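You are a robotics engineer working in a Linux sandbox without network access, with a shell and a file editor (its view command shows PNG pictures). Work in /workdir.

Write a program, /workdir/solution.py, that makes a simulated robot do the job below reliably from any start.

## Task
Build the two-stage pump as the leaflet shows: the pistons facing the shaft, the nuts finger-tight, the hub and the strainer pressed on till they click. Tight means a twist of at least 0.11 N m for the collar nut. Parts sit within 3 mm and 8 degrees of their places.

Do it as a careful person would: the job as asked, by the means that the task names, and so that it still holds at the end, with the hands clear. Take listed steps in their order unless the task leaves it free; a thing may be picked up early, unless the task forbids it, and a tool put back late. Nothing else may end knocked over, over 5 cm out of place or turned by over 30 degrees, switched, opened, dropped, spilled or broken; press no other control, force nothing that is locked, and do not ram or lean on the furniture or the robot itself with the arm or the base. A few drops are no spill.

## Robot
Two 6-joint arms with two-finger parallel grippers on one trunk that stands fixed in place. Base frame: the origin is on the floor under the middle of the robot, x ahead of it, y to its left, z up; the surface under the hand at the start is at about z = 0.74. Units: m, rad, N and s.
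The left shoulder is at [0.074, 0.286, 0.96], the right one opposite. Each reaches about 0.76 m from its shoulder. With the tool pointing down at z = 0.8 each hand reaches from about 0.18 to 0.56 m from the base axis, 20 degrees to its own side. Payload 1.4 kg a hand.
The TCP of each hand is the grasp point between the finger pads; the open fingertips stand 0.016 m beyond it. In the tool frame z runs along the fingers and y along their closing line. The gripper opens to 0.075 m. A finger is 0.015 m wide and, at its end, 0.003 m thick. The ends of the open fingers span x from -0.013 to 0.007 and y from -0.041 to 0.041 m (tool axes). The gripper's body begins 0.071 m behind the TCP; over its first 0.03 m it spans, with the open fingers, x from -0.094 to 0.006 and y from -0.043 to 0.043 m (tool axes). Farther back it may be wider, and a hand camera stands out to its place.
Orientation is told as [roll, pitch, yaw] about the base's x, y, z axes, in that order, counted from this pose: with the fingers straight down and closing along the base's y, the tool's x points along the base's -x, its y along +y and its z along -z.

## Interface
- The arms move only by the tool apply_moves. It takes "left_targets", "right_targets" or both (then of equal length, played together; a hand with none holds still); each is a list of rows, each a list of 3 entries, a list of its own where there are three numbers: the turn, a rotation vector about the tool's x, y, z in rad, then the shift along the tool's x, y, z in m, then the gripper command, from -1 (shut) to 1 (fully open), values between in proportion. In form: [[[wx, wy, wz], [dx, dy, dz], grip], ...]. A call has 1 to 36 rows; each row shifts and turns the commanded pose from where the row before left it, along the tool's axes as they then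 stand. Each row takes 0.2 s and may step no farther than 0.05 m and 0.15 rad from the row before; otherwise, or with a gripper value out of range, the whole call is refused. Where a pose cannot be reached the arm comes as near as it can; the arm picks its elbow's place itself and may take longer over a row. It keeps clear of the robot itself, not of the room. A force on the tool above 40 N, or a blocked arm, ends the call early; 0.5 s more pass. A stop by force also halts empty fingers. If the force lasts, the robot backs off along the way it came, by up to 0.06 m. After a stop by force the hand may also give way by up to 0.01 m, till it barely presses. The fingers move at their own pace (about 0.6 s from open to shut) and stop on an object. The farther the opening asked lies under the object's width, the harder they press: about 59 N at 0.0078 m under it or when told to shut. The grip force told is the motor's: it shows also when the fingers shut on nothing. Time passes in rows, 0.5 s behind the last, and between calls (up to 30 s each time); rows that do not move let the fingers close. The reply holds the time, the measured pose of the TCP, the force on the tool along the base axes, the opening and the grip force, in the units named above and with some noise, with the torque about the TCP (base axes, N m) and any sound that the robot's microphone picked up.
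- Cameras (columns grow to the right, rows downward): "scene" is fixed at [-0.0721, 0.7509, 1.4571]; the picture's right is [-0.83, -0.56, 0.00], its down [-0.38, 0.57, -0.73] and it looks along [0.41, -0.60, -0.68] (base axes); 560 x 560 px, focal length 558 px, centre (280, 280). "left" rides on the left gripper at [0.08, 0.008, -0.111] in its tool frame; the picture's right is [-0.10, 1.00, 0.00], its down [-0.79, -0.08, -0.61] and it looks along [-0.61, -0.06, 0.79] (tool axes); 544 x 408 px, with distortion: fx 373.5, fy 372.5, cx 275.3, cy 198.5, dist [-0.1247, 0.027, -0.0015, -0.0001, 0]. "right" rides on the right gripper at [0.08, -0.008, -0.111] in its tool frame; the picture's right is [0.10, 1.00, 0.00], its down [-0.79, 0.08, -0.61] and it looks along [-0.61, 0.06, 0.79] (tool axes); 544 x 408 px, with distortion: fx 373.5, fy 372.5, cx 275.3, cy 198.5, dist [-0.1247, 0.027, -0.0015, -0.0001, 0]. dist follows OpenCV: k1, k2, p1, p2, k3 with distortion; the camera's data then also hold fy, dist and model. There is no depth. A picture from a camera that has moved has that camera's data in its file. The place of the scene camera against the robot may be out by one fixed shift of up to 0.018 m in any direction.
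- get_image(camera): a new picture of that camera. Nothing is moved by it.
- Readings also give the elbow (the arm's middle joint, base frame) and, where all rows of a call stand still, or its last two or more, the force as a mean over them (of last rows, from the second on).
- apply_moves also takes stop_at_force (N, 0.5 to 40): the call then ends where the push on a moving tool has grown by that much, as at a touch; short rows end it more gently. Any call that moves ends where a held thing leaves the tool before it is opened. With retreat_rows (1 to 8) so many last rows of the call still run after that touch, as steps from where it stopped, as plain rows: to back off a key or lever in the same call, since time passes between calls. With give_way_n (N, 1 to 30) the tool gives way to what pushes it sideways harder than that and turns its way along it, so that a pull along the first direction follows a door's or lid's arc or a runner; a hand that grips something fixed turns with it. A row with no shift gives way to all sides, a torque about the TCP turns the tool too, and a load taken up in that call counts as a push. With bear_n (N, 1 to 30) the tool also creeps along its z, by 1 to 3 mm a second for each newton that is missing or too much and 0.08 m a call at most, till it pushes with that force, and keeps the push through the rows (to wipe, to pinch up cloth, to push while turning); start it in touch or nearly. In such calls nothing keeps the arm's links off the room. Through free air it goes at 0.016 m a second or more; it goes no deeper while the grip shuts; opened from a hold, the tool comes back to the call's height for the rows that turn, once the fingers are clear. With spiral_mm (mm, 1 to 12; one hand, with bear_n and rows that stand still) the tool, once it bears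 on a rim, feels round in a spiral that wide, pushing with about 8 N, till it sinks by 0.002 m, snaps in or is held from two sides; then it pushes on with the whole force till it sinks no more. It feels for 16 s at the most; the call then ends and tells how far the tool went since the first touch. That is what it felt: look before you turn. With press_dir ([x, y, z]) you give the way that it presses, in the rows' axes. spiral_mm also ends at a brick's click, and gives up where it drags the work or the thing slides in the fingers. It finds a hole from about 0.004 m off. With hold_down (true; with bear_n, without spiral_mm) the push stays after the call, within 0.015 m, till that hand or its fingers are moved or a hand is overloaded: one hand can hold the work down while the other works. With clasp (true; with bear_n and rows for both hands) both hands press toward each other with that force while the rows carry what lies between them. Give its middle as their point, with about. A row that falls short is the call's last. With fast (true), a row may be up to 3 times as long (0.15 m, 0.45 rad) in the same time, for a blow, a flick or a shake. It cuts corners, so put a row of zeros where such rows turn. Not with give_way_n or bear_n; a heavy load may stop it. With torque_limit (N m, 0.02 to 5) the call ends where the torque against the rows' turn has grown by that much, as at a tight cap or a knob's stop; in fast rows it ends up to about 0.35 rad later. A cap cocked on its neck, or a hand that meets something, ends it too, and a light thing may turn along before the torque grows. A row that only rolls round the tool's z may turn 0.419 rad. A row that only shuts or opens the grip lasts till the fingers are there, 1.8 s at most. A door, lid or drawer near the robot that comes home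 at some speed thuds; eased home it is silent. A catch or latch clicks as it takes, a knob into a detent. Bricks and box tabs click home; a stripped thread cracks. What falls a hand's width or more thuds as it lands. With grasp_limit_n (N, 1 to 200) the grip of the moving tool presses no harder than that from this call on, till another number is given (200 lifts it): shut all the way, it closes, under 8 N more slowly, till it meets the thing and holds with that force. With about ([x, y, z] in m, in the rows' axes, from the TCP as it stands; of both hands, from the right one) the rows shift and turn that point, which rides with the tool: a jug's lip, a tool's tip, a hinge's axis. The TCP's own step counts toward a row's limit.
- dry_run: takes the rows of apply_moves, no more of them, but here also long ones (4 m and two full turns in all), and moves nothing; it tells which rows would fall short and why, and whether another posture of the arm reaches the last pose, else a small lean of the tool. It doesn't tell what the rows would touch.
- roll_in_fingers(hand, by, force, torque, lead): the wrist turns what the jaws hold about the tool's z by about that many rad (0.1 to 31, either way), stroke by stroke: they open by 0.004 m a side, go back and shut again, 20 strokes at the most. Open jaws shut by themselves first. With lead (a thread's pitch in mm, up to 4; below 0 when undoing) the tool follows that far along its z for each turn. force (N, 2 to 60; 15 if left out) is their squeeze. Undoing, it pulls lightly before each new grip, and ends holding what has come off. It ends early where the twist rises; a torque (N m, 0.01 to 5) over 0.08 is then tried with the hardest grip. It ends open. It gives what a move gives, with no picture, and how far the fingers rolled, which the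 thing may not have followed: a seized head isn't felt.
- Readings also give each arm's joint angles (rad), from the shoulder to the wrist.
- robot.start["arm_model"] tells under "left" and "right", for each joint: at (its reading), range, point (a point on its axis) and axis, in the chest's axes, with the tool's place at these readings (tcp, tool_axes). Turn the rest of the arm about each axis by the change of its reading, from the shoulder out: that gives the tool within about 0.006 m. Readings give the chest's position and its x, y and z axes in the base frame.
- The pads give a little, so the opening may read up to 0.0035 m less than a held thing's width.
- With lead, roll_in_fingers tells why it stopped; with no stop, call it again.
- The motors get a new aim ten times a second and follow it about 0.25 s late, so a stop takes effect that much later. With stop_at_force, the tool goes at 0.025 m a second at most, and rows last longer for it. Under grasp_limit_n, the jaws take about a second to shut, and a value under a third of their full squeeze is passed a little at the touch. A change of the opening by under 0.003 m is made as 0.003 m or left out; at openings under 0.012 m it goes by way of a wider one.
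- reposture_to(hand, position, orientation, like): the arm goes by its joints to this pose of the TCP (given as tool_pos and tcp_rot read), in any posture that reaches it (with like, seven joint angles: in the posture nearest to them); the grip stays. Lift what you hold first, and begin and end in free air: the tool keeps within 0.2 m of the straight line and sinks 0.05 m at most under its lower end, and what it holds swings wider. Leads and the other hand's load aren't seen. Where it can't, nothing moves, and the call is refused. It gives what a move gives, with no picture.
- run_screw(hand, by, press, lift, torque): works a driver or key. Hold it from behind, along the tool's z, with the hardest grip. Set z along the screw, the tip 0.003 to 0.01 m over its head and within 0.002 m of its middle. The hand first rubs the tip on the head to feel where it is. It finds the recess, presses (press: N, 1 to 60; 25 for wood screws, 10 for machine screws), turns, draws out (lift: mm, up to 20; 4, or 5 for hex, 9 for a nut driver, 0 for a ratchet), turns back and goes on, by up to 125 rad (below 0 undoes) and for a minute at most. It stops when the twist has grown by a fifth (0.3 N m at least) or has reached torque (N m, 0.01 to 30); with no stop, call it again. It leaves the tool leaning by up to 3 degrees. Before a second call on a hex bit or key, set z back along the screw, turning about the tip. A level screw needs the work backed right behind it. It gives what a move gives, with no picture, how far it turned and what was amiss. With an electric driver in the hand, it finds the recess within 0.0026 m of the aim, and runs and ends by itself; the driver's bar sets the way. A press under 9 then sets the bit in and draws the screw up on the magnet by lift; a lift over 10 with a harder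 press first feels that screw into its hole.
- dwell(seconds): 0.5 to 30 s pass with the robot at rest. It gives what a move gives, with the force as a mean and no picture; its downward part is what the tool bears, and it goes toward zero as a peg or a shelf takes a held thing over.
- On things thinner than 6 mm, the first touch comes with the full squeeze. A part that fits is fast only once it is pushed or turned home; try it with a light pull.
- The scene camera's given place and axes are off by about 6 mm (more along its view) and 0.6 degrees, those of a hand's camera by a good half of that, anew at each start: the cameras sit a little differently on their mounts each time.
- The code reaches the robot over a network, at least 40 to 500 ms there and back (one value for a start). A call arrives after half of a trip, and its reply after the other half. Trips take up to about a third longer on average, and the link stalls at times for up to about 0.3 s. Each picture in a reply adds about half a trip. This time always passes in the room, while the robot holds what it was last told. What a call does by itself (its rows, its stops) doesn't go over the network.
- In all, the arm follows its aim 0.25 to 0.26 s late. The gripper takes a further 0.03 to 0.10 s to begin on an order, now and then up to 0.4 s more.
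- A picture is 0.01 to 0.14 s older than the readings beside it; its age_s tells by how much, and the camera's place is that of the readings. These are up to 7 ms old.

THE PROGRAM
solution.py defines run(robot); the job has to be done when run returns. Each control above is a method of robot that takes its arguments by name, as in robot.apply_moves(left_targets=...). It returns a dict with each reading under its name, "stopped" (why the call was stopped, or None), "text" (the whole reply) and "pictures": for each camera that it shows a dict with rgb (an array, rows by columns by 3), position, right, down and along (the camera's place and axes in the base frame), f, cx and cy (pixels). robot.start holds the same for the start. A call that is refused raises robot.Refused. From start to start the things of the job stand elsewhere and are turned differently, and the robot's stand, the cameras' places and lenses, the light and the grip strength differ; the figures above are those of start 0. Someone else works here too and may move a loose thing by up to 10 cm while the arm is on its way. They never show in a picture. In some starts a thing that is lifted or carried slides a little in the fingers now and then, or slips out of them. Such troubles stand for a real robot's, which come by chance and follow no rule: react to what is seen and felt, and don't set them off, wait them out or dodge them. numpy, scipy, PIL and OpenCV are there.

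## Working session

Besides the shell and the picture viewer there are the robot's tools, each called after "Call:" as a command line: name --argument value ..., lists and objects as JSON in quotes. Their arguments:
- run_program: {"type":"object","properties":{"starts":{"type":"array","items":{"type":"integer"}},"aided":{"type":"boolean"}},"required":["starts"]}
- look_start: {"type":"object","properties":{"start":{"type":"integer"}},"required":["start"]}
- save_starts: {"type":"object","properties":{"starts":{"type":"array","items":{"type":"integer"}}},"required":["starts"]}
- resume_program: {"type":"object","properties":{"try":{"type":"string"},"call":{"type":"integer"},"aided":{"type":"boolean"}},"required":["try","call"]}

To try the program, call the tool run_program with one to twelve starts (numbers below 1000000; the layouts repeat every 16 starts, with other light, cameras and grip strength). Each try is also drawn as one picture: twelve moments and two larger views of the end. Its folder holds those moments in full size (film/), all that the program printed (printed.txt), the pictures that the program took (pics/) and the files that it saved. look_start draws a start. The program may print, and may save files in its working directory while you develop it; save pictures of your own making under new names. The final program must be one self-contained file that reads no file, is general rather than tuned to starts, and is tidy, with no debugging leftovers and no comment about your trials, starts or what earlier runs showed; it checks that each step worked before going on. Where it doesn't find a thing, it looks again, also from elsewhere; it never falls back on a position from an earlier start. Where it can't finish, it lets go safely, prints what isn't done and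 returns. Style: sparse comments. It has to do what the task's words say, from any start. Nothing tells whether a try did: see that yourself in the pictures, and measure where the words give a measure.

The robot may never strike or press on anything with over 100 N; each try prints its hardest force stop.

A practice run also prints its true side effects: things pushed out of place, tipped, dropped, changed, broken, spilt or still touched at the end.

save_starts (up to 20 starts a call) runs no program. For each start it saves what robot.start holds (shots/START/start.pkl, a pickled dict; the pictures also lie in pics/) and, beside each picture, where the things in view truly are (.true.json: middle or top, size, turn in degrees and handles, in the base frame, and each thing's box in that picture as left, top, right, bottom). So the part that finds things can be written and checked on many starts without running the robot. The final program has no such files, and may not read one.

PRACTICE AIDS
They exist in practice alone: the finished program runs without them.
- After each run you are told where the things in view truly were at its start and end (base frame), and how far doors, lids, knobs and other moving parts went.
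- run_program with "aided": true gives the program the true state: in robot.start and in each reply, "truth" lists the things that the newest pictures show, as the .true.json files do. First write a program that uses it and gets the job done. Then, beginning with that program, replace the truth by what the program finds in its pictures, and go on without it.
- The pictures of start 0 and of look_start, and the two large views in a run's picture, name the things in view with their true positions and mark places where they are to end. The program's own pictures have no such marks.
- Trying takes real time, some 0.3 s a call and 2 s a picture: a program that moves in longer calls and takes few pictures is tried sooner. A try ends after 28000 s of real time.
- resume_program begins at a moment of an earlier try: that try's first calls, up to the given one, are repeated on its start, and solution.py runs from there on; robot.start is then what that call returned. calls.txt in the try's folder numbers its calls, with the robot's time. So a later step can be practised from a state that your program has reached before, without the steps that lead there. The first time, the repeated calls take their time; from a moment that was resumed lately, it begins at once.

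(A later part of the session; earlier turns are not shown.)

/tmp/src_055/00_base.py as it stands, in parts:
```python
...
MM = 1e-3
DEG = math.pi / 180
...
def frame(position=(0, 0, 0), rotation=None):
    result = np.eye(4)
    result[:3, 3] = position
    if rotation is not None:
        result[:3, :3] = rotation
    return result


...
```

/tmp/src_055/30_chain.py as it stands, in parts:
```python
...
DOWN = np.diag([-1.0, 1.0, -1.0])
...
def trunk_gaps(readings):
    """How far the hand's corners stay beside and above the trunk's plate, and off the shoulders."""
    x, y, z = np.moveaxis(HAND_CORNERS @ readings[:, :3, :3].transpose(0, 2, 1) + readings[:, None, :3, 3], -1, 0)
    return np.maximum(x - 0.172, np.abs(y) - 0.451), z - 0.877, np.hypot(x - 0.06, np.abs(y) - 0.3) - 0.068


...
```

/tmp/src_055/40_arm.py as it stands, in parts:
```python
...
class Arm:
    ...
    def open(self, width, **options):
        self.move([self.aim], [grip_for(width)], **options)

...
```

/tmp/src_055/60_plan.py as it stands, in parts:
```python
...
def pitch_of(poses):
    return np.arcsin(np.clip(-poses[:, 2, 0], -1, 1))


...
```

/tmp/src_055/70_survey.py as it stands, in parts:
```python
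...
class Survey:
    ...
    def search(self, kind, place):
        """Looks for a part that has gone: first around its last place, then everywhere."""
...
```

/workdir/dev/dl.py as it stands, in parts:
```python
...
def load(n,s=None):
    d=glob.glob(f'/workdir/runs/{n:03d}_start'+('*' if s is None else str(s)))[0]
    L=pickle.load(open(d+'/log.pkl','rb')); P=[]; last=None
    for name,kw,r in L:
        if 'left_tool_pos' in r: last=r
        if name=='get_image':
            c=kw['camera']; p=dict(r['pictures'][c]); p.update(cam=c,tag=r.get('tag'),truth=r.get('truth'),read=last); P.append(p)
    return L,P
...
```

Call:
resume_program --try "056_start147" --call 84

```text
start 147: the program ran to its end; ended at 223 s after 0 calls; force stops 0; side effects: none; picture: runs/060_start147/film.png
truly, at the start (base frame, m): drive shaft middle [0.639, 0.323, 0.79], turned 78.0 degrees; idler gear middle [0.186, -0.061, 0.761], turned -23.0 degrees; port plate middle [0.373, 0.344, 0.749], turned -51.0 degrees; eccentric bearing middle [0.382, -0.162, 0.747], turned 130.0 degrees; piston element middle [0.37, -0.463, 0.753], turned -179.0 degrees; piston element middle [0.305, -0.138, 0.753], turned 104.0 degrees; piston element middle [0.2, 0.045, 0.753], turned 90.0 degrees; bearing carrier middle [0.22, 0.134, 0.749], turned 0.0 degrees; shaft bearing middle [0.374, 0.117, 0.745], turned -73.0 degrees; bronze spacer middle [0.46, -0.268, 0.745], turned -102.0 degrees; drive spider middle [0.465, -0.364, 0.745], turned 89.0 degrees; collar nut middle [0.288, -0.217, 0.748], turned -60.0 degrees; collar nut middle [0.572, -0.147, 0.748], turned 90.0 degrees; collar nut middle [0.231, -0.129, 0.748], turned -88.0 degrees; coupling hub middle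 [0.522, -0.062, 0.752], turned 102.0 degrees; suction strainer middle [0.636, 0.2, 0.766], turned 101.0 degrees
truly, at the end (base frame, m): drive shaft middle [0.639, 0.323, 0.79], turned 78.0 degrees; idler gear middle [0.186, -0.061, 0.761], turned -23.0 degrees; port plate middle [0.373, 0.344, 0.749], turned -51.0 degrees; eccentric bearing middle [0.382, -0.162, 0.747], turned 130.0 degrees; piston element middle [0.37, -0.463, 0.753], turned -179.0 degrees; piston element middle [0.305, -0.138, 0.753], turned 104.0 degrees; piston element middle [0.2, 0.045, 0.753], turned 90.0 degrees; bearing carrier middle [0.22, 0.134, 0.749], turned 0.0 degrees; shaft bearing middle [0.374, 0.117, 0.745], turned -73.0 degrees; bronze spacer middle [0.46, -0.268, 0.745], turned -102.0 degrees; drive spider middle [0.465, -0.364, 0.745], turned 89.0 degrees; collar nut middle [0.288, -0.217, 0.748], turned -60.0 degrees; collar nut middle [0.572, -0.147, 0.748], turned 90.0 degrees; collar nut middle [0.231, -0.129, 0.748], turned -88.0 degrees; coupling hub middle [0.522, -0.062, 0.752], turned 102.0 degrees; suction strainer middle [0.636, 0.2, 0.766], turned 101.0 degrees
time_s: 223.1
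left_tool_pos: [0.1926, -0.064, 0.8576]
left_tcp_rot: [0.007, -0.44, -2.693]
left_wrist_force: [-0.2, 0.9, -0.6]
left_wrist_torque: [-0.04, 0.01, -0.01]
left_opening: 0.0506
left_grip_force: 0.0
left_joint angles: [1.141, 0.506, 0.0, 1.67, 0.949, 1.131, -1.546]
left_elbow: [0.1222, 0.1659, 1.1911]
right_tool_pos: [0.1994, -0.5111, 0.958]
right_tcp_rot: [-0.04, -0.033, -0.996]
right_wrist_force: [0.6, -1.0, -0.5]
right_wrist_torque: [0.0, 0.0, 0.01]
right_opening: 0.0
right_grip_force: 44.1
right_joint angles: [-0.965, 0.07, 0.0, 1.838, 1.204, 1.611, 0.031]
right_elbow: [0.0821, -0.3319, 1.223]
left joints allow a turn about the tool's z of: [0.349, -0.175]
chest position: [-0.0001, -0.0001, 0.9599]
chest axes: [[1.0, 0.0, 0.0], [0.0, 1.0, 0.0], [0.0, 0.0, 1.0]]
stops so far: 1
stopped in row 35 (left hand): the arm was blocked (arm near the robot's body); the commanded pose is now the measured one
stopped in row 35 (left hand): the arm was blocked (arm near the robot's body); the commanded pose is now the measured one
```

```bash
cd /workdir; ./mk final; cmp solution.py /tmp/final_056.py && echo restored; grep -h "blocked\|measured one" runs/0[45]*/mycalls.txt | cut -c1-400 | head
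```

```text
2927 lines
restored
248 apply_moves right rows 18 {} cpu 0.24 wall 1.85 sim 2.0 | [0.4495, -0.238, 0.7879] [-2.1, -1.1, 0.1] [0.02, -0.03, -0.02] op 0.0 | stopped in row 6 (right hand): the held thing left the tool; the commanded pose is now the measured one ['stopped in row 6 (right hand): the held thing left the tool; the commanded pose is now the measured one']
435 apply_moves left rows 17 {'torque_limit': 0.22} cpu 0.01 wall 7.47 sim 4.2 | [0.4405, 0.0284, 0.853] [0.7, 0.5, 1.0] [-0.09, 0.01, -0.03] op 0.012 | stopped in row 16 (left hand): the torque grew by the amount asked; the commanded pose is now the measured one ['stopped in row 16 (left hand): the torque grew by the amount asked; the commanded pose is now the measured one']
437 apply_moves left rows 18 {'torque_limit': 0.22} cpu 0.01 wall 2.07 sim 1.3 | [0.4408, 0.0251, 0.8544] [-3.0, 2.0, -1.4] [0.08, -0.07, -0.14] op 0.012 | stopped in row 4 (left hand): the torque grew by the amount asked; the commanded pose is now the measured one ['stopped in row 4 (left hand): the torque grew by the amount asked; the commanded pose is now the measured one']
490 apply_moves left rows 24 {'torque_limit': 0.22} cpu 0.01 wall 4.47 sim 2.1 | [0.361, 0.0264, 0.8531] [2.3, -2.2, 2.6] [0.21, 0.12, -0.06] op 0.012 | stopped in row 6 (left hand): the torque grew by the amount asked; the commanded pose is now the measured one ['stopped in row 6 (left hand): the torque grew by the amount asked; the commanded pose is now the measured one']
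491 apply_moves left rows 20 {'torque_limit': 0.22} cpu 0.02 wall 2.75 sim 1.2 | [0.361, 0.0264, 0.8531] [1.6, -1.6, 1.9] [0.13, 0.0, -0.1] op 0.012 | stopped in row 4 (left hand): the torque grew by the amount asked; the commanded pose is now the measured one ['stopped in row 4 (left hand): the torque grew by the amount asked; the commanded pose is now the measured one']
548 apply_moves left rows 24 {'torque_limit': 0.22} cpu 0.01 wall 7.67 sim 4.2 | [0.4018, 0.0974, 0.8514] [-1.8, 0.6, 0.1] [0.1, 0.04, -0.04] op 0.012 | stopped in row 16 (left hand): the torque grew by the amount asked; the commanded pose is now the measured one ['stopped in row 16 (left hand): the torque grew by the amount asked; the commanded pose is now the measured one']
549 apply_moves left rows 11 {'torque_limit': 0.22} cpu 0.01 wall 3.10 sim 1.2 | [0.4016, 0.097, 0.8517] [-1.8, 2.0, -0.1] [0.04, 0.01, -0.18] op 0.012 | stopped in row 4 (left hand): the torque grew by the amount asked; the commanded pose is now the measured one ['stopped in row 4 (left hand): the torque grew by the amount asked; the commanded pose is now the measured one']
252 apply_moves right rows 25 {} cpu 0.21 wall 4.18 sim 4.3 | [0.414, -0.063, 0.8282] [-2.4, -0.1, -0.1] [-0.01, 0.01, 0.0] op 0.0 | stopped in row 16 (right hand): the held thing left the tool; the commanded pose is now the measured one ['stopped in row 16 (right hand): the held thing left the tool; the commanded pose is now the measured one']
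438 apply_moves left rows 17 {'torque_limit': 0.22} cpu 0.01 wall 5.35 sim 3.2 | [0.4888, 0.0295, 0.8485] [-2.3, 1.6, -0.8] [0.02, -0.01, -0.05] op 0.012 | stopped in row 9 (left hand): the torque grew by the amount asked; the commanded pose is now the measured one ['stopped in row 9 (left hand): the torque grew by the amount asked; the commanded pose is now the measured one']
439 apply_moves left rows 10 {'torque_limit': 0.22} cpu 0.01 wall 2.97 sim 1.5 | [0.4889, 0.0297, 0.8486] [0.2, 0.4, 0.6] [0.04, 0.04, -0.09] op 0.012 | stopped in row 4 (left hand): the torque grew by the amount asked; the commanded pose is now the measured one ['stopped in row 4 (left hand): the torque grew by the amount asked; the commanded pose is now the measured one']
```

```bash
cd /workdir; ls dev tmp | tr '\n' ' ' | cut -c1-1500; echo; grep -l "dry_run" dev/*.py; grep -n "def finger" -A8 src/*.py; grep -h "robot's body" runs/0[345]*/mycalls.txt | wc -l
```

```text
dev: a1.py a2.py a3.py ba0.py d1.py dbg.py dl.py drv_lost.py drv_push.py e1.py e2.py e3.py e4.py e5.py e50.py ed.py fake.py geo.py lib.py n1.py n2.py parts.py resync.py rs.py st.sh stuck38.py t1.py t10.py t11.py t12.py t13.py t14.py t15.py t16.py t17.py t18.py t19.py t2.py t20.py t21.py t22.py t23.py t24.py t25.py t26.py t27.py t28.py t29.py t3.py t30.py t31.py t32.py t33.py t34.py t35.py t36.py t37.py t38.py t39.py t4.py t40.py t41.py t42.py t43.py t44.py t45.py t46.py t47.py t48.py t49.py t5.py t50.py t51.py t52.py t53.py t54.py t55.py t56.py t57.py t58.py t59.py t6.py t60.py t61.py t62.py t63.py t64.py t65.py t66.py t67.py t68.py t69.py t7.py t70.py t71.py t72.py t73.py t74.py t75.py t76.py t77.py t78.py t79.py t8.py t80.py t81.py t9.py t90.py t91.py t92.py t93.py t94.py t95.py t96.py t97.py t98.py t99.py vv.py wrapl.py xlib.py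  tmp: a.png a.txt b.png b.txt cal14.pkl kin14.pkl m0.png m1.png m2.png m3.png mont.py old old_job.py p1.txt p2.txt pumps.pkl rows.pkl src_022 src_026 strainers.pkl tr.py v.png v1.png v2.png 

dev/d1.py
dev/xlib.py
src/25_parts.py:111:def finger(side):
src/25_parts.py-112-    """A finger, with y counted from its inner face."""
src/25_parts.py-113-    def level(z, front, back, inner, outer, outer_back):
src/25_parts.py-114-        return [(front, side * inner, z), (front, side * outer, z),
src/25_parts.py-115-                (back, side * inner, z), (back, side * outer_back, z)]
src/25_parts.py-116-
src/25_parts.py-117-    knee = level(-11.9, 6.1, -29, 0.8, 7.65, 3.8)
src/25_parts.py-118-    return [Wedge(level(14.5, 6.2, -5.6, 0, 2.9, 2.9) + knee), Wedge(knee + level(-50, 7.4, -62.9, 4.05, 22, 7))]
28
```

```bash
cd /workdir; cat dev/d1.py | head -60; cat tmp/tr.py | head -50; ls runs/*/*.pkl runs/*/*.np* 2>/dev/null | grep -v state_ | head; grep -h "robot's body" runs/0[345]*/mycalls.txt | sed 's/.*| \(\[[^]]*\]\).*op \([0-9.]*\).*short by \([0-9.]* m\).*/\1 \2 \3/' | tr '\n' ';'
```

```text
def run(robot):
    rng=np.random.default_rng(0); out=[]
    for side,sg in (('left',1),('right',-1)):
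        ch=Chain(robot.start,side); here=read_pose(robot.start,side); n=0
        while n<230:
            y=sg*rng.uniform(-.2,.6); z=rng.uniform(.75,.9) if rng.random()<.7 else rng.uniform(.9,1.0)
            hd=math.atan2(y-ch.shoulder[1],.2-ch.shoulder[0])
            R=rot(Z*(hd+rng.uniform(-115,115)*DEG))@rot(-Y*rng.choice([0,0,7,14,26,40,-12,-24])*DEG)@DOWN
            xs=np.linspace(.32,.11,31); P=np.array([frame([x,y,z],R) for x in xs]); j,room=ch.solve(P)
            if room[:16].min()<0: continue
            mid=frame([.36,sg*.2,.93],rot(Z*hd*.5)@DOWN); mid2=frame([.34,y,.93],R)
            seq=[here,mid,mid2]+list(P); rows=[]
            for a,b in zip(seq,seq[1:]):
                s=untwist(inv(a)@b); rows.append([s[3:].tolist(),s[:3].tolist(),0.3])
            try: r=robot.dry_run(**{side+'_targets':rows})
            except robot.Refused as e: print('refused',e); n+=1; continue
            out.append((side,P,j,room,{k:v for k,v in r.items() if k!='pictures'})); n+=1
            if n<4: print(r['text'][:700],list(r))
    pickle.dump((out,{k:v for k,v in robot.start.items() if k!='pictures'}),open('dry.pkl','wb'))
import json,glob
import numpy as np
import matplotlib
runs/003_start14/log.pkl
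runs/004_start14/log.pkl
runs/005_start14/log.pkl
runs/007_start14/log.pkl
runs/008_start11/log.pkl
runs/008_start9/log.pkl
runs/020_start14/dry.pkl
runs/044_start61/snap.pkl
runs/045_start66/snap.pkl
[0.2215, 0.0117, 0.7968] 0.0325 0.004 m;[0.2034, -0.0868, 0.8365] 0.0236 0.007 m;[0.2062, -0.049, 0.8336] 0.0242 0.008 m;[0.2215, 0.0092, 0.798] 0.033 0.004 m;[0.2043, -0.0834, 0.8351] 0.024 0.006 m;[0.2053, -0.0472, 0.8338] 0.0243 0.007 m;[0.2033, -0.0849, 0.836] 0.0241 0.007 m;[0.2083, -0.0485, 0.8311] 0.0244 0.006 m;[0.2216, 0.012, 0.7969] 0.033 0.004 m;[0.2017, -0.0853, 0.8394] 0.0239 0.005 m;[0.1932, -0.0631, 0.833] 0.0211 0.007 m;[0.1952, -0.0757, 0.8413] 0.0507 0.007 m;[0.1941, -0.0752, 0.843] 0.0507 0.011 m;[0.3417, -0.167, 0.7811] 0.0239 0.001 m;[0.1923, -0.0677, 0.8387] 0.051 0.007 m;[0.1987, -0.0752, 0.8291] 0.0205 0.008 m;[0.1883, -0.0652, 0.8487] 0.051 0.012 m;[0.2058, -0.0854, 0.8337] 0.024 0.005 m;[0.2079, -0.0466, 0.8302] 0.0244 0.007 m;[0.1943, -0.0639, 0.8349] 0.0506 0.003 m;[0.1958, -0.0748, 0.8401] 0.0506 0.008 m;[0.1926, -0.0658, 0.8375] 0.0506 0.008 m;[0.197, -0.0759, 0.8358] 0.0506 0.008 m;[0.2043, -0.0865, 0.836] 0.024 0.006 m;[0.2078, -0.0491, 0.83] 0.024 0.005 m;[0.1951, -0.0654, 0.8361] 0.0205 0.005 m;[0.1969, -0.0722, 0.8343] 0.0506 0.004 m;[0.1949, -0.0729, 0.8393] 0.0506 0.011 m;
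```

```bash
cd /workdir; cat dev/lib.py | head -20; python - <<'P'
import pickle
out,start=pickle.load(open('runs/020_start14/dry.pkl','rb'))
print(len(out)); 
for o in out[:3]: print(o[4]['text'][:500], list(o[4]))
P
grep -l "dry.pkl" dev/*.py
```

```text
import glob,sys,os,time
sys.path.insert(0,'/workdir/dev')
from dl import *
for _f in sorted(glob.glob('/workdir/src/*.py')):
    exec(compile(open(_f).read(),_f,'exec'),globals())
exec(compile(open('/workdir/dev/dbg.py').read(),'dbg.py','exec'),globals())
MOUNTS = {"left": [0.0806, 0.0077, -0.1108, -0.4957, -0.5469, 1.6021], "right": [0.0806, -0.0077, -0.1108, -0.5330, -0.4832, 1.4163]}
_init=Arm.__init__
def _init2(s,robot,side,scene): _init(s,robot,side,scene); s.mount=twist(np.array(MOUNTS[side]))
Arm.__init__=_init2
def overlay(v,items,s=2,roi=None,col=(255,255,0)):
    im=cv2.resize(v.rgb,None,fx=s,fy=s,interpolation=cv2.INTER_CUBIC)
    for it in items:
        _,_,px,n,w=v.edges(it[0],it[1],it[2] if len(it)>2 else ())
        for u in px:
            q=np.round((u+0.5)*s-0.5).astype(int)
            if s>=4: cv2.circle(im,tuple(int(a) for a in q),1,col,-1)
            else: im[max(q[1],0):q[1]+1+(s>2),max(q[0],0):q[0]+1+(s>2)]=col
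    if roi is not None:
        c,r=roi; c=np.round(np.array(c)*s).astype(int); r=int(r*s); im=np.pad(im,((r,r),(r,r),(0,0)))[max(c[1],0):max(c[1],0)+2*r,max(c[0],0):max(c[0],0)+2*r]
460
left hand would fall short: row 14, 15, 16, 17, 18, 19, 20, 21, 22, 23, 24, 25, 26, 27, 28, 29, 30, 31, 32, 33 (row 14: the arm would meet the robot's body; short by 0.008 m and 0.0 rad; no clear posture reaches the last pose from here) ['stopped', 'text', 'left hand would fall short']
every row is in reach ['stopped', 'text', 'every row is in reach']
every row is in reach ['stopped', 'text', 'every row is in reach']
dev/d1.py
dev/t22.py
dev/t23.py
dev/t24.py
```

```bash
cd /workdir/dev; cat > /tmp/tk.py <<'P'
from lib import *
import pickle,re
out,start=pickle.load(open('/workdir/runs/020_start14/dry.pkl','rb'))
B=[];OK=[]
for side,P,j,room,r in out:
    m=re.search(r"\(row (\d+): ([^;]*); short by ([0-9.]+) m and ([0-9.]+)",r['text'])
    if not m: OK+=list(P[room>0][-3:]); continue
    k=int(m[1])-3
    if k<1 or 'body' not in m[2]: continue
    B.append((side,P[k-1],P[k],float(m[3]),float(m[4]),j[k]))
print(len(B),len(OK))
def gap(P):
    b,a,o=trunk_gaps(np.array(P)); return np.minimum(np.maximum(b,a),o).min(1)*1e3
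g0=gap([b[1] for b in B]); g1=gap([b[2] for b in B])
print('last ok',np.percentile(g0,[0,5,25,50,75,95,100])); print('first bad',np.percentile(g1,[0,5,25,50,75,90,95,100])); print('ok',np.percentile(gap(OK),[0,5,25]))
for b,a0,a1 in zip(B,g0,g1):
    if a1>0:
        P=b[2]; print(b[0],P[:3,3].round(3),'pitch %.0f yaw %.0f'%(pitch_of(P[None])[0]/DEG,math.atan2(P[1,0],P[0,0])/DEG),b[3],b[4],'%.1f %.1f'%(a0,a1))
P
PYTHONPATH=. python /tmp/tk.py | head -70
```

```text
Traceback (most recent call last):
  File "/tmp/tk.py", line 1, in <module>
    from lib import *
  File "/workdir/dev/lib.py", line 3, in <module>
    from dl import *
  File "/workdir/dev/dl.py", line 1, in <module>
    import pickle, glob, numpy as np, cv2
ModuleNotFoundError: No module named 'cv2'
```

```bash
cd /workdir/dev; echo $PYTHONPATH; cp /tmp/tk.py tk.py; python tk.py | head -70
```

```text
272 411
last ok [-41.04  -6.86  -1.6    1.72   5.45  14.49  23.85]
first bad [-38.45 -12.78  -6.96  -4.24  -0.28   6.16  10.16  20.19]
ok [-32.14  -0.64  12.51]
left [0.27 0.04 0.75] pitch -0 yaw 32 0.004 0.0 7.0 0.0
left [0.12 0.43 0.88] pitch -12 yaw 121 0.007 0.0 4.5 2.3
left [0.17 0.37 0.91] pitch 40 yaw -101 0.009 0.0 8.6 3.1
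left [0.17 0.24 0.88] pitch 7 yaw 76 0.003 0.0 0.2 0.2
left [0.23 0.26 0.83] pitch 7 yaw 170 0.008 0.0 9.7 2.9
left [0.23 0.26 0.81] pitch 14 yaw 65 0.004 0.0 16.8 14.6
left [0.21 0.14 0.84] pitch 14 yaw 45 0.006 0.0 13.4 6.4
left [0.17 0.25 0.89] pitch -12 yaw 66 0.004 0.0 7.8 2.5
left [0.18 0.26 0.9 ] pitch -0 yaw -99 0.008 0.0 13.4 7.0
left [0.25 0.35 0.86] pitch 26 yaw -154 0.009 0.0 9.3 2.3
left [0.26 0.19 0.79] pitch -12 yaw 63 0.003 0.0 7.2 0.2
left [0.24 0.25 0.84] pitch 14 yaw -180 0.006 0.0 18.5 13.1
left [0.17 0.32 0.88] pitch -0 yaw 136 0.007 0.0 2.3 2.3
left [0.21 0.34 0.84] pitch -12 yaw -74 0.008 0.0 9.7 2.7
left [0.19 0.54 0.81] pitch 40 yaw -95 0.004 0.0 17.4 10.4
left [0.15 0.35 0.89] pitch -0 yaw -102 0.004 0.0 10.2 6.2
left [0.23 0.41 0.79] pitch -12 yaw -73 0.009 0.0 10.1 3.1
left [0.17 0.42 0.77] pitch -0 yaw -169 0.007 0.0 9.0 2.0
left [0.13 0.17 0.95] pitch -24 yaw -117 0.007 0.0 9.8 2.8
left [0.21 0.27 0.84] pitch -0 yaw 58 0.006 0.0 14.5 7.5
left [0.21 0.25 0.86] pitch -0 yaw 156 0.008 0.0 7.7 0.8
left [0.21 0.31 0.83] pitch -0 yaw 75 0.008 0.0 9.4 2.4
left [0.17 0.28 0.93] pitch 14 yaw 119 0.006 0.0 7.1 0.9
left [0.23 0.04 0.82] pitch -0 yaw 59 0.007 0.0 14.6 11.5
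left [0.23 0.4  0.78] pitch 26 yaw -66 0.009 0.0 1.9 1.9
left [0.12 0.53 0.84] pitch -24 yaw 146 0.01 0.0 13.4 6.4
left [0.23 0.24 0.84] pitch -12 yaw 45 0.006 0.0 12.2 12.2
left [0.19 0.23 0.76] pitch -0 yaw -175 0.004 0.0 9.3 9.3
left [0.16 0.32 0.91] pitch -12 yaw 134 0.005 0.0 8.6 1.7
left [0.21 0.36 0.83] pitch 7 yaw -123 0.004 0.0 5.1 0.9
left [ 0.21 -0.08  0.81] pitch 40 yaw 50 0.007 0.0 10.8 3.8
right [0.21 0.05 0.85] pitch -12 yaw -17 0.006 0.0 20.2 20.2
right [ 0.28 -0.24  0.76] pitch 14 yaw 161 0.004 0.0 11.0 4.0
right [ 0.26 -0.53  0.77] pitch 26 yaw 133 0.006 0.0 7.8 0.8
right [ 0.12 -0.42  0.89] pitch -0 yaw 68 0.005 0.0 10.2 10.2
right [ 0.17 -0.52  0.79] pitch 14 yaw -126 0.005 0.0 2.5 2.5
right [ 0.21 -0.23  0.86] pitch 7 yaw -163 0.01 0.0 9.6 3.9
right [ 0.14 -0.42  0.9 ] pitch 14 yaw 98 0.006 0.0 7.7 0.8
right [0.23 0.04 0.79] pitch 26 yaw -62 0.006 0.0 6.4 6.4
right [ 0.19 -0.34  0.89] pitch 26 yaw 86 0.003 0.0 10.3 8.5
right [ 0.17 -0.42  0.78] pitch -0 yaw 155 0.008 0.0 11.8 11.8
right [ 0.19 -0.28  0.91] pitch -24 yaw 81 0.008 0.0 10.2 3.3
right [ 0.22 -0.2   0.87] pitch 14 yaw -145 0.003 0.0 14.5 8.2
right [ 0.24 -0.08  0.82] pitch -0 yaw -29 0.004 0.0 10.0 10.0
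right [ 0.21 -0.17  0.83] pitch 26 yaw -128 0.007 0.0 5.0 1.3
right [ 0.14 -0.4   0.91] pitch 7 yaw -150 0.006 0.0 14.6 9.6
right [ 0.19 -0.18  0.83] pitch 14 yaw -148 0.008 0.0 7.0 0.0
right [ 0.23 -0.4   0.8 ] pitch 26 yaw -125 0.005 0.0 7.4 0.4
right [ 0.24 -0.49  0.75] pitch 14 yaw 122 0.006 0.0 17.2 10.2
right [ 0.19 -0.26  0.91] pitch 7 yaw -55 0.004 0.0 15.3 11.5
right [ 0.21 -0.05  0.85] pitch 7 yaw -48 0.005 0.0 11.6 4.6
right [0.24 0.02 0.83] pitch -12 yaw -58 0.008 0.0 4.4 4.4
right [ 0.21 -0.47  0.82] pitch 7 yaw 33 0.004 0.0 19.9 12.9
right [ 0.16 -0.23  0.93] pitch 40 yaw -113 0.006 0.0 6.2 2.3
right [ 0.2  -0.09  0.85] pitch 7 yaw -40 0.005 0.0 9.0 2.0
right [ 0.18 -0.53  0.76] pitch 26 yaw 91 0.008 0.0 12.7 5.7
right [ 0.24 -0.45  0.76] pitch -0 yaw 37 0.004 0.0 10.1 10.1
right [ 0.23 -0.41  0.89] pitch 26 yaw 129 0.005 0.0 23.9 16.9
right [ 0.21 -0.07  0.82] pitch 26 yaw -37 0.004 0.0 18.0 11.0
right [0.22 0.07 0.8 ] pitch 26 yaw -51 0.005 0.0 21.2 17.3
right [ 0.16 -0.51  0.75] pitch 26 yaw 81 0.004 0.0 15.8 8.8
right [ 0.21 -0.29  0.83] pitch -0 yaw -84 0.005 0.0 5.8 1.3
right [ 0.2  -0.14  0.9 ] pitch 40 yaw -124 0.006 0.0 7.2 1.1
right [ 0.19 -0.47  0.89] pitch 40 yaw 114 0.008 0.0 14.0 7.7
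```

```bash
cd /workdir/dev; cat >> tk.py <<'P'
P0=np.array([b[1] for b in B]); P1=np.array([b[2] for b in B]); PO=np.array(OK)
real=np.array([frame(p,Rotation.from_euler('xyz',r).as_matrix()@DOWN) for p,r in (([0.1922,-0.0652,0.8541],[0.01,-0.445,-2.695]),([0.1989,-0.0766,0.8269],[0.068,-0.442,2.725]))])
def model(P,v):
    C=v[6:].reshape(-1,3); C=np.vstack([C,C*[1,-1,1]])*MM
    x,y,z=np.moveaxis(C@P[:,:3,:3].transpose(0,2,1)+P[:,None,:3,3],-1,0)*1e3
    return np.minimum(np.maximum(np.maximum(x-v[0],np.abs(y)-v[1]),z-v[2]),np.hypot(x-v[3],np.abs(y)-v[4])-v[5]).min(1)
def loss(v):
    h=lambda e:np.log1p((np.maximum(e,0)/4)**2).sum()
    return h(-model(P0,v))+h(model(P1,v))*1.5+h(-model(PO,v))*.5
def rep(v):
    print(np.round(v).astype(int).tolist(),'loss %.0f'%loss(v)); print('  ok',np.percentile(model(P0,v),[0,5,25,50,75]).round(1),'bad',np.percentile(model(P1,v),[25,50,75,90,95,100]).round(1),'real',model(real,v).round(1))
print('=====')
v0=np.array([172,451,877,60,300,68, 88,0,-124, 0,42,0, 0,53,-53, -83,54,-67.]); rep(v0)
for extra in ([-40,45,-25],[-40,45,-25,-10,42,12],[-40,45,-25,-10,42,12,5,48,-27],[-30,45,-15,-55,48,-40,-10,42,12,5,48,-27]):
    v=np.r_[v0,extra]; rep(v); best=loss(v)
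    for step in (4,2,1):
        for it in range(6):
            for k in range(len(v)):
                for s in (step,-step):
                    w=v.copy(); w[k]+=s
                    if (l:=loss(w))<best-.15: v,best=w,l
    rep(v)
P
python tk.py | sed -n '/=====/,$p'
```

```text
=====
[172, 451, 877, 60, 300, 68, 88, 0, -124, 0, 42, 0, 0, 53, -53, -83, 54, -67] loss 194
  ok [-41.   -6.9  -1.6   1.7   5.5] bad [-7.  -4.2 -0.3  6.2 10.2 20.2] real [ 1.9 11.1]
[172, 451, 877, 60, 300, 68, 88, 0, -124, 0, 42, 0, 0, 53, -53, -83, 54, -67, -40, 45, -25] loss 168
  ok [-41.   -7.5  -2.3   0.9   4.6] bad [-7.7 -4.7 -1.3  2.5  7.1 16.9] real [ 1.9 -7.7]
[172, 449, 875, 79, 299, 54, 90, 0, -124, -3, 38, 0, -2, 54, -53, -83, 54, -59, -44, 43, -33] loss 121
  ok [-23.5  -5.5  -0.6   2.3   5. ] bad [-6.5 -3.4 -0.5  2.9  5.6 12.4] real [1.2 3.1]
[172, 451, 877, 60, 300, 68, 88, 0, -124, 0, 42, 0, 0, 53, -53, -83, 54, -67, -40, 45, -25, -10, 42, 12] loss 192
  ok [-41.  -10.3  -2.9   0.7   4.3] bad [-8.5 -5.1 -1.8  2.3  6.  16.9] real [-10.8  -7.7]
[168, 449, 873, 74, 300, 53, 96, 0, -122, 2, 40, 0, 1, 56, -53, -85, 58, -59, -54, 47, -39, -22, 38, 6] loss 113
  ok [-20.5  -4.7  -0.2   2.6   5.2] bad [-5.8 -2.8  0.   2.3  6.9 16.7] real [-12.6  -4.1]
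[172, 451, 877, 60, 300, 68, 88, 0, -124, 0, 42, 0, 0, 53, -53, -83, 54, -67, -40, 45, -25, -10, 42, 12, 5, 48, -27] loss 221
  ok [-41.  -10.5  -4.6  -0.5   4.1] bad [-10.4  -6.1  -2.5   2.3   6.   16.9] real [-10.8  -7.7]
[168, 447, 873, 77, 298, 51, 96, 0, -122, 2, 36, 0, 0, 57, -61, -85, 58, -59, -50, 45, -33, -20, 38, 6, 1, 47, -23] loss 105
  ok [-16.4  -3.8  -0.4   2.2   5. ] bad [-6.1 -3.2 -0.4  2.3  6.2 16.4] real [-10.9  -2.5]
[172, 451, 877, 60, 300, 68, 88, 0, -124, 0, 42, 0, 0, 53, -53, -83, 54, -67, -30, 45, -15, -55, 48, -40, -10, 42, 12, 5, 48, -27] loss 220
  ok [-41.  -10.5  -4.8  -0.9   3.1] bad [-10.4  -6.7  -2.7   0.7   4.   16.9] real [-10.8  -8.6]
[168, 447, 873, 71, 302, 57, 95, 0, -122, 1, 38, 2, 0, 57, -55, -85, 58, -60, -28, 41, -15, -51, 52, -44, -8, 32, 5, 3, 44, -32] loss 106
  ok [-26.9  -5.4  -0.1   2.2   5. ] bad [-5.4 -3.2 -0.6  1.4  5.2 14.1] real [ 1.8 -1.4]
```

```bash
cd /workdir; ./mk dbg
```

```text
3071 lines
```

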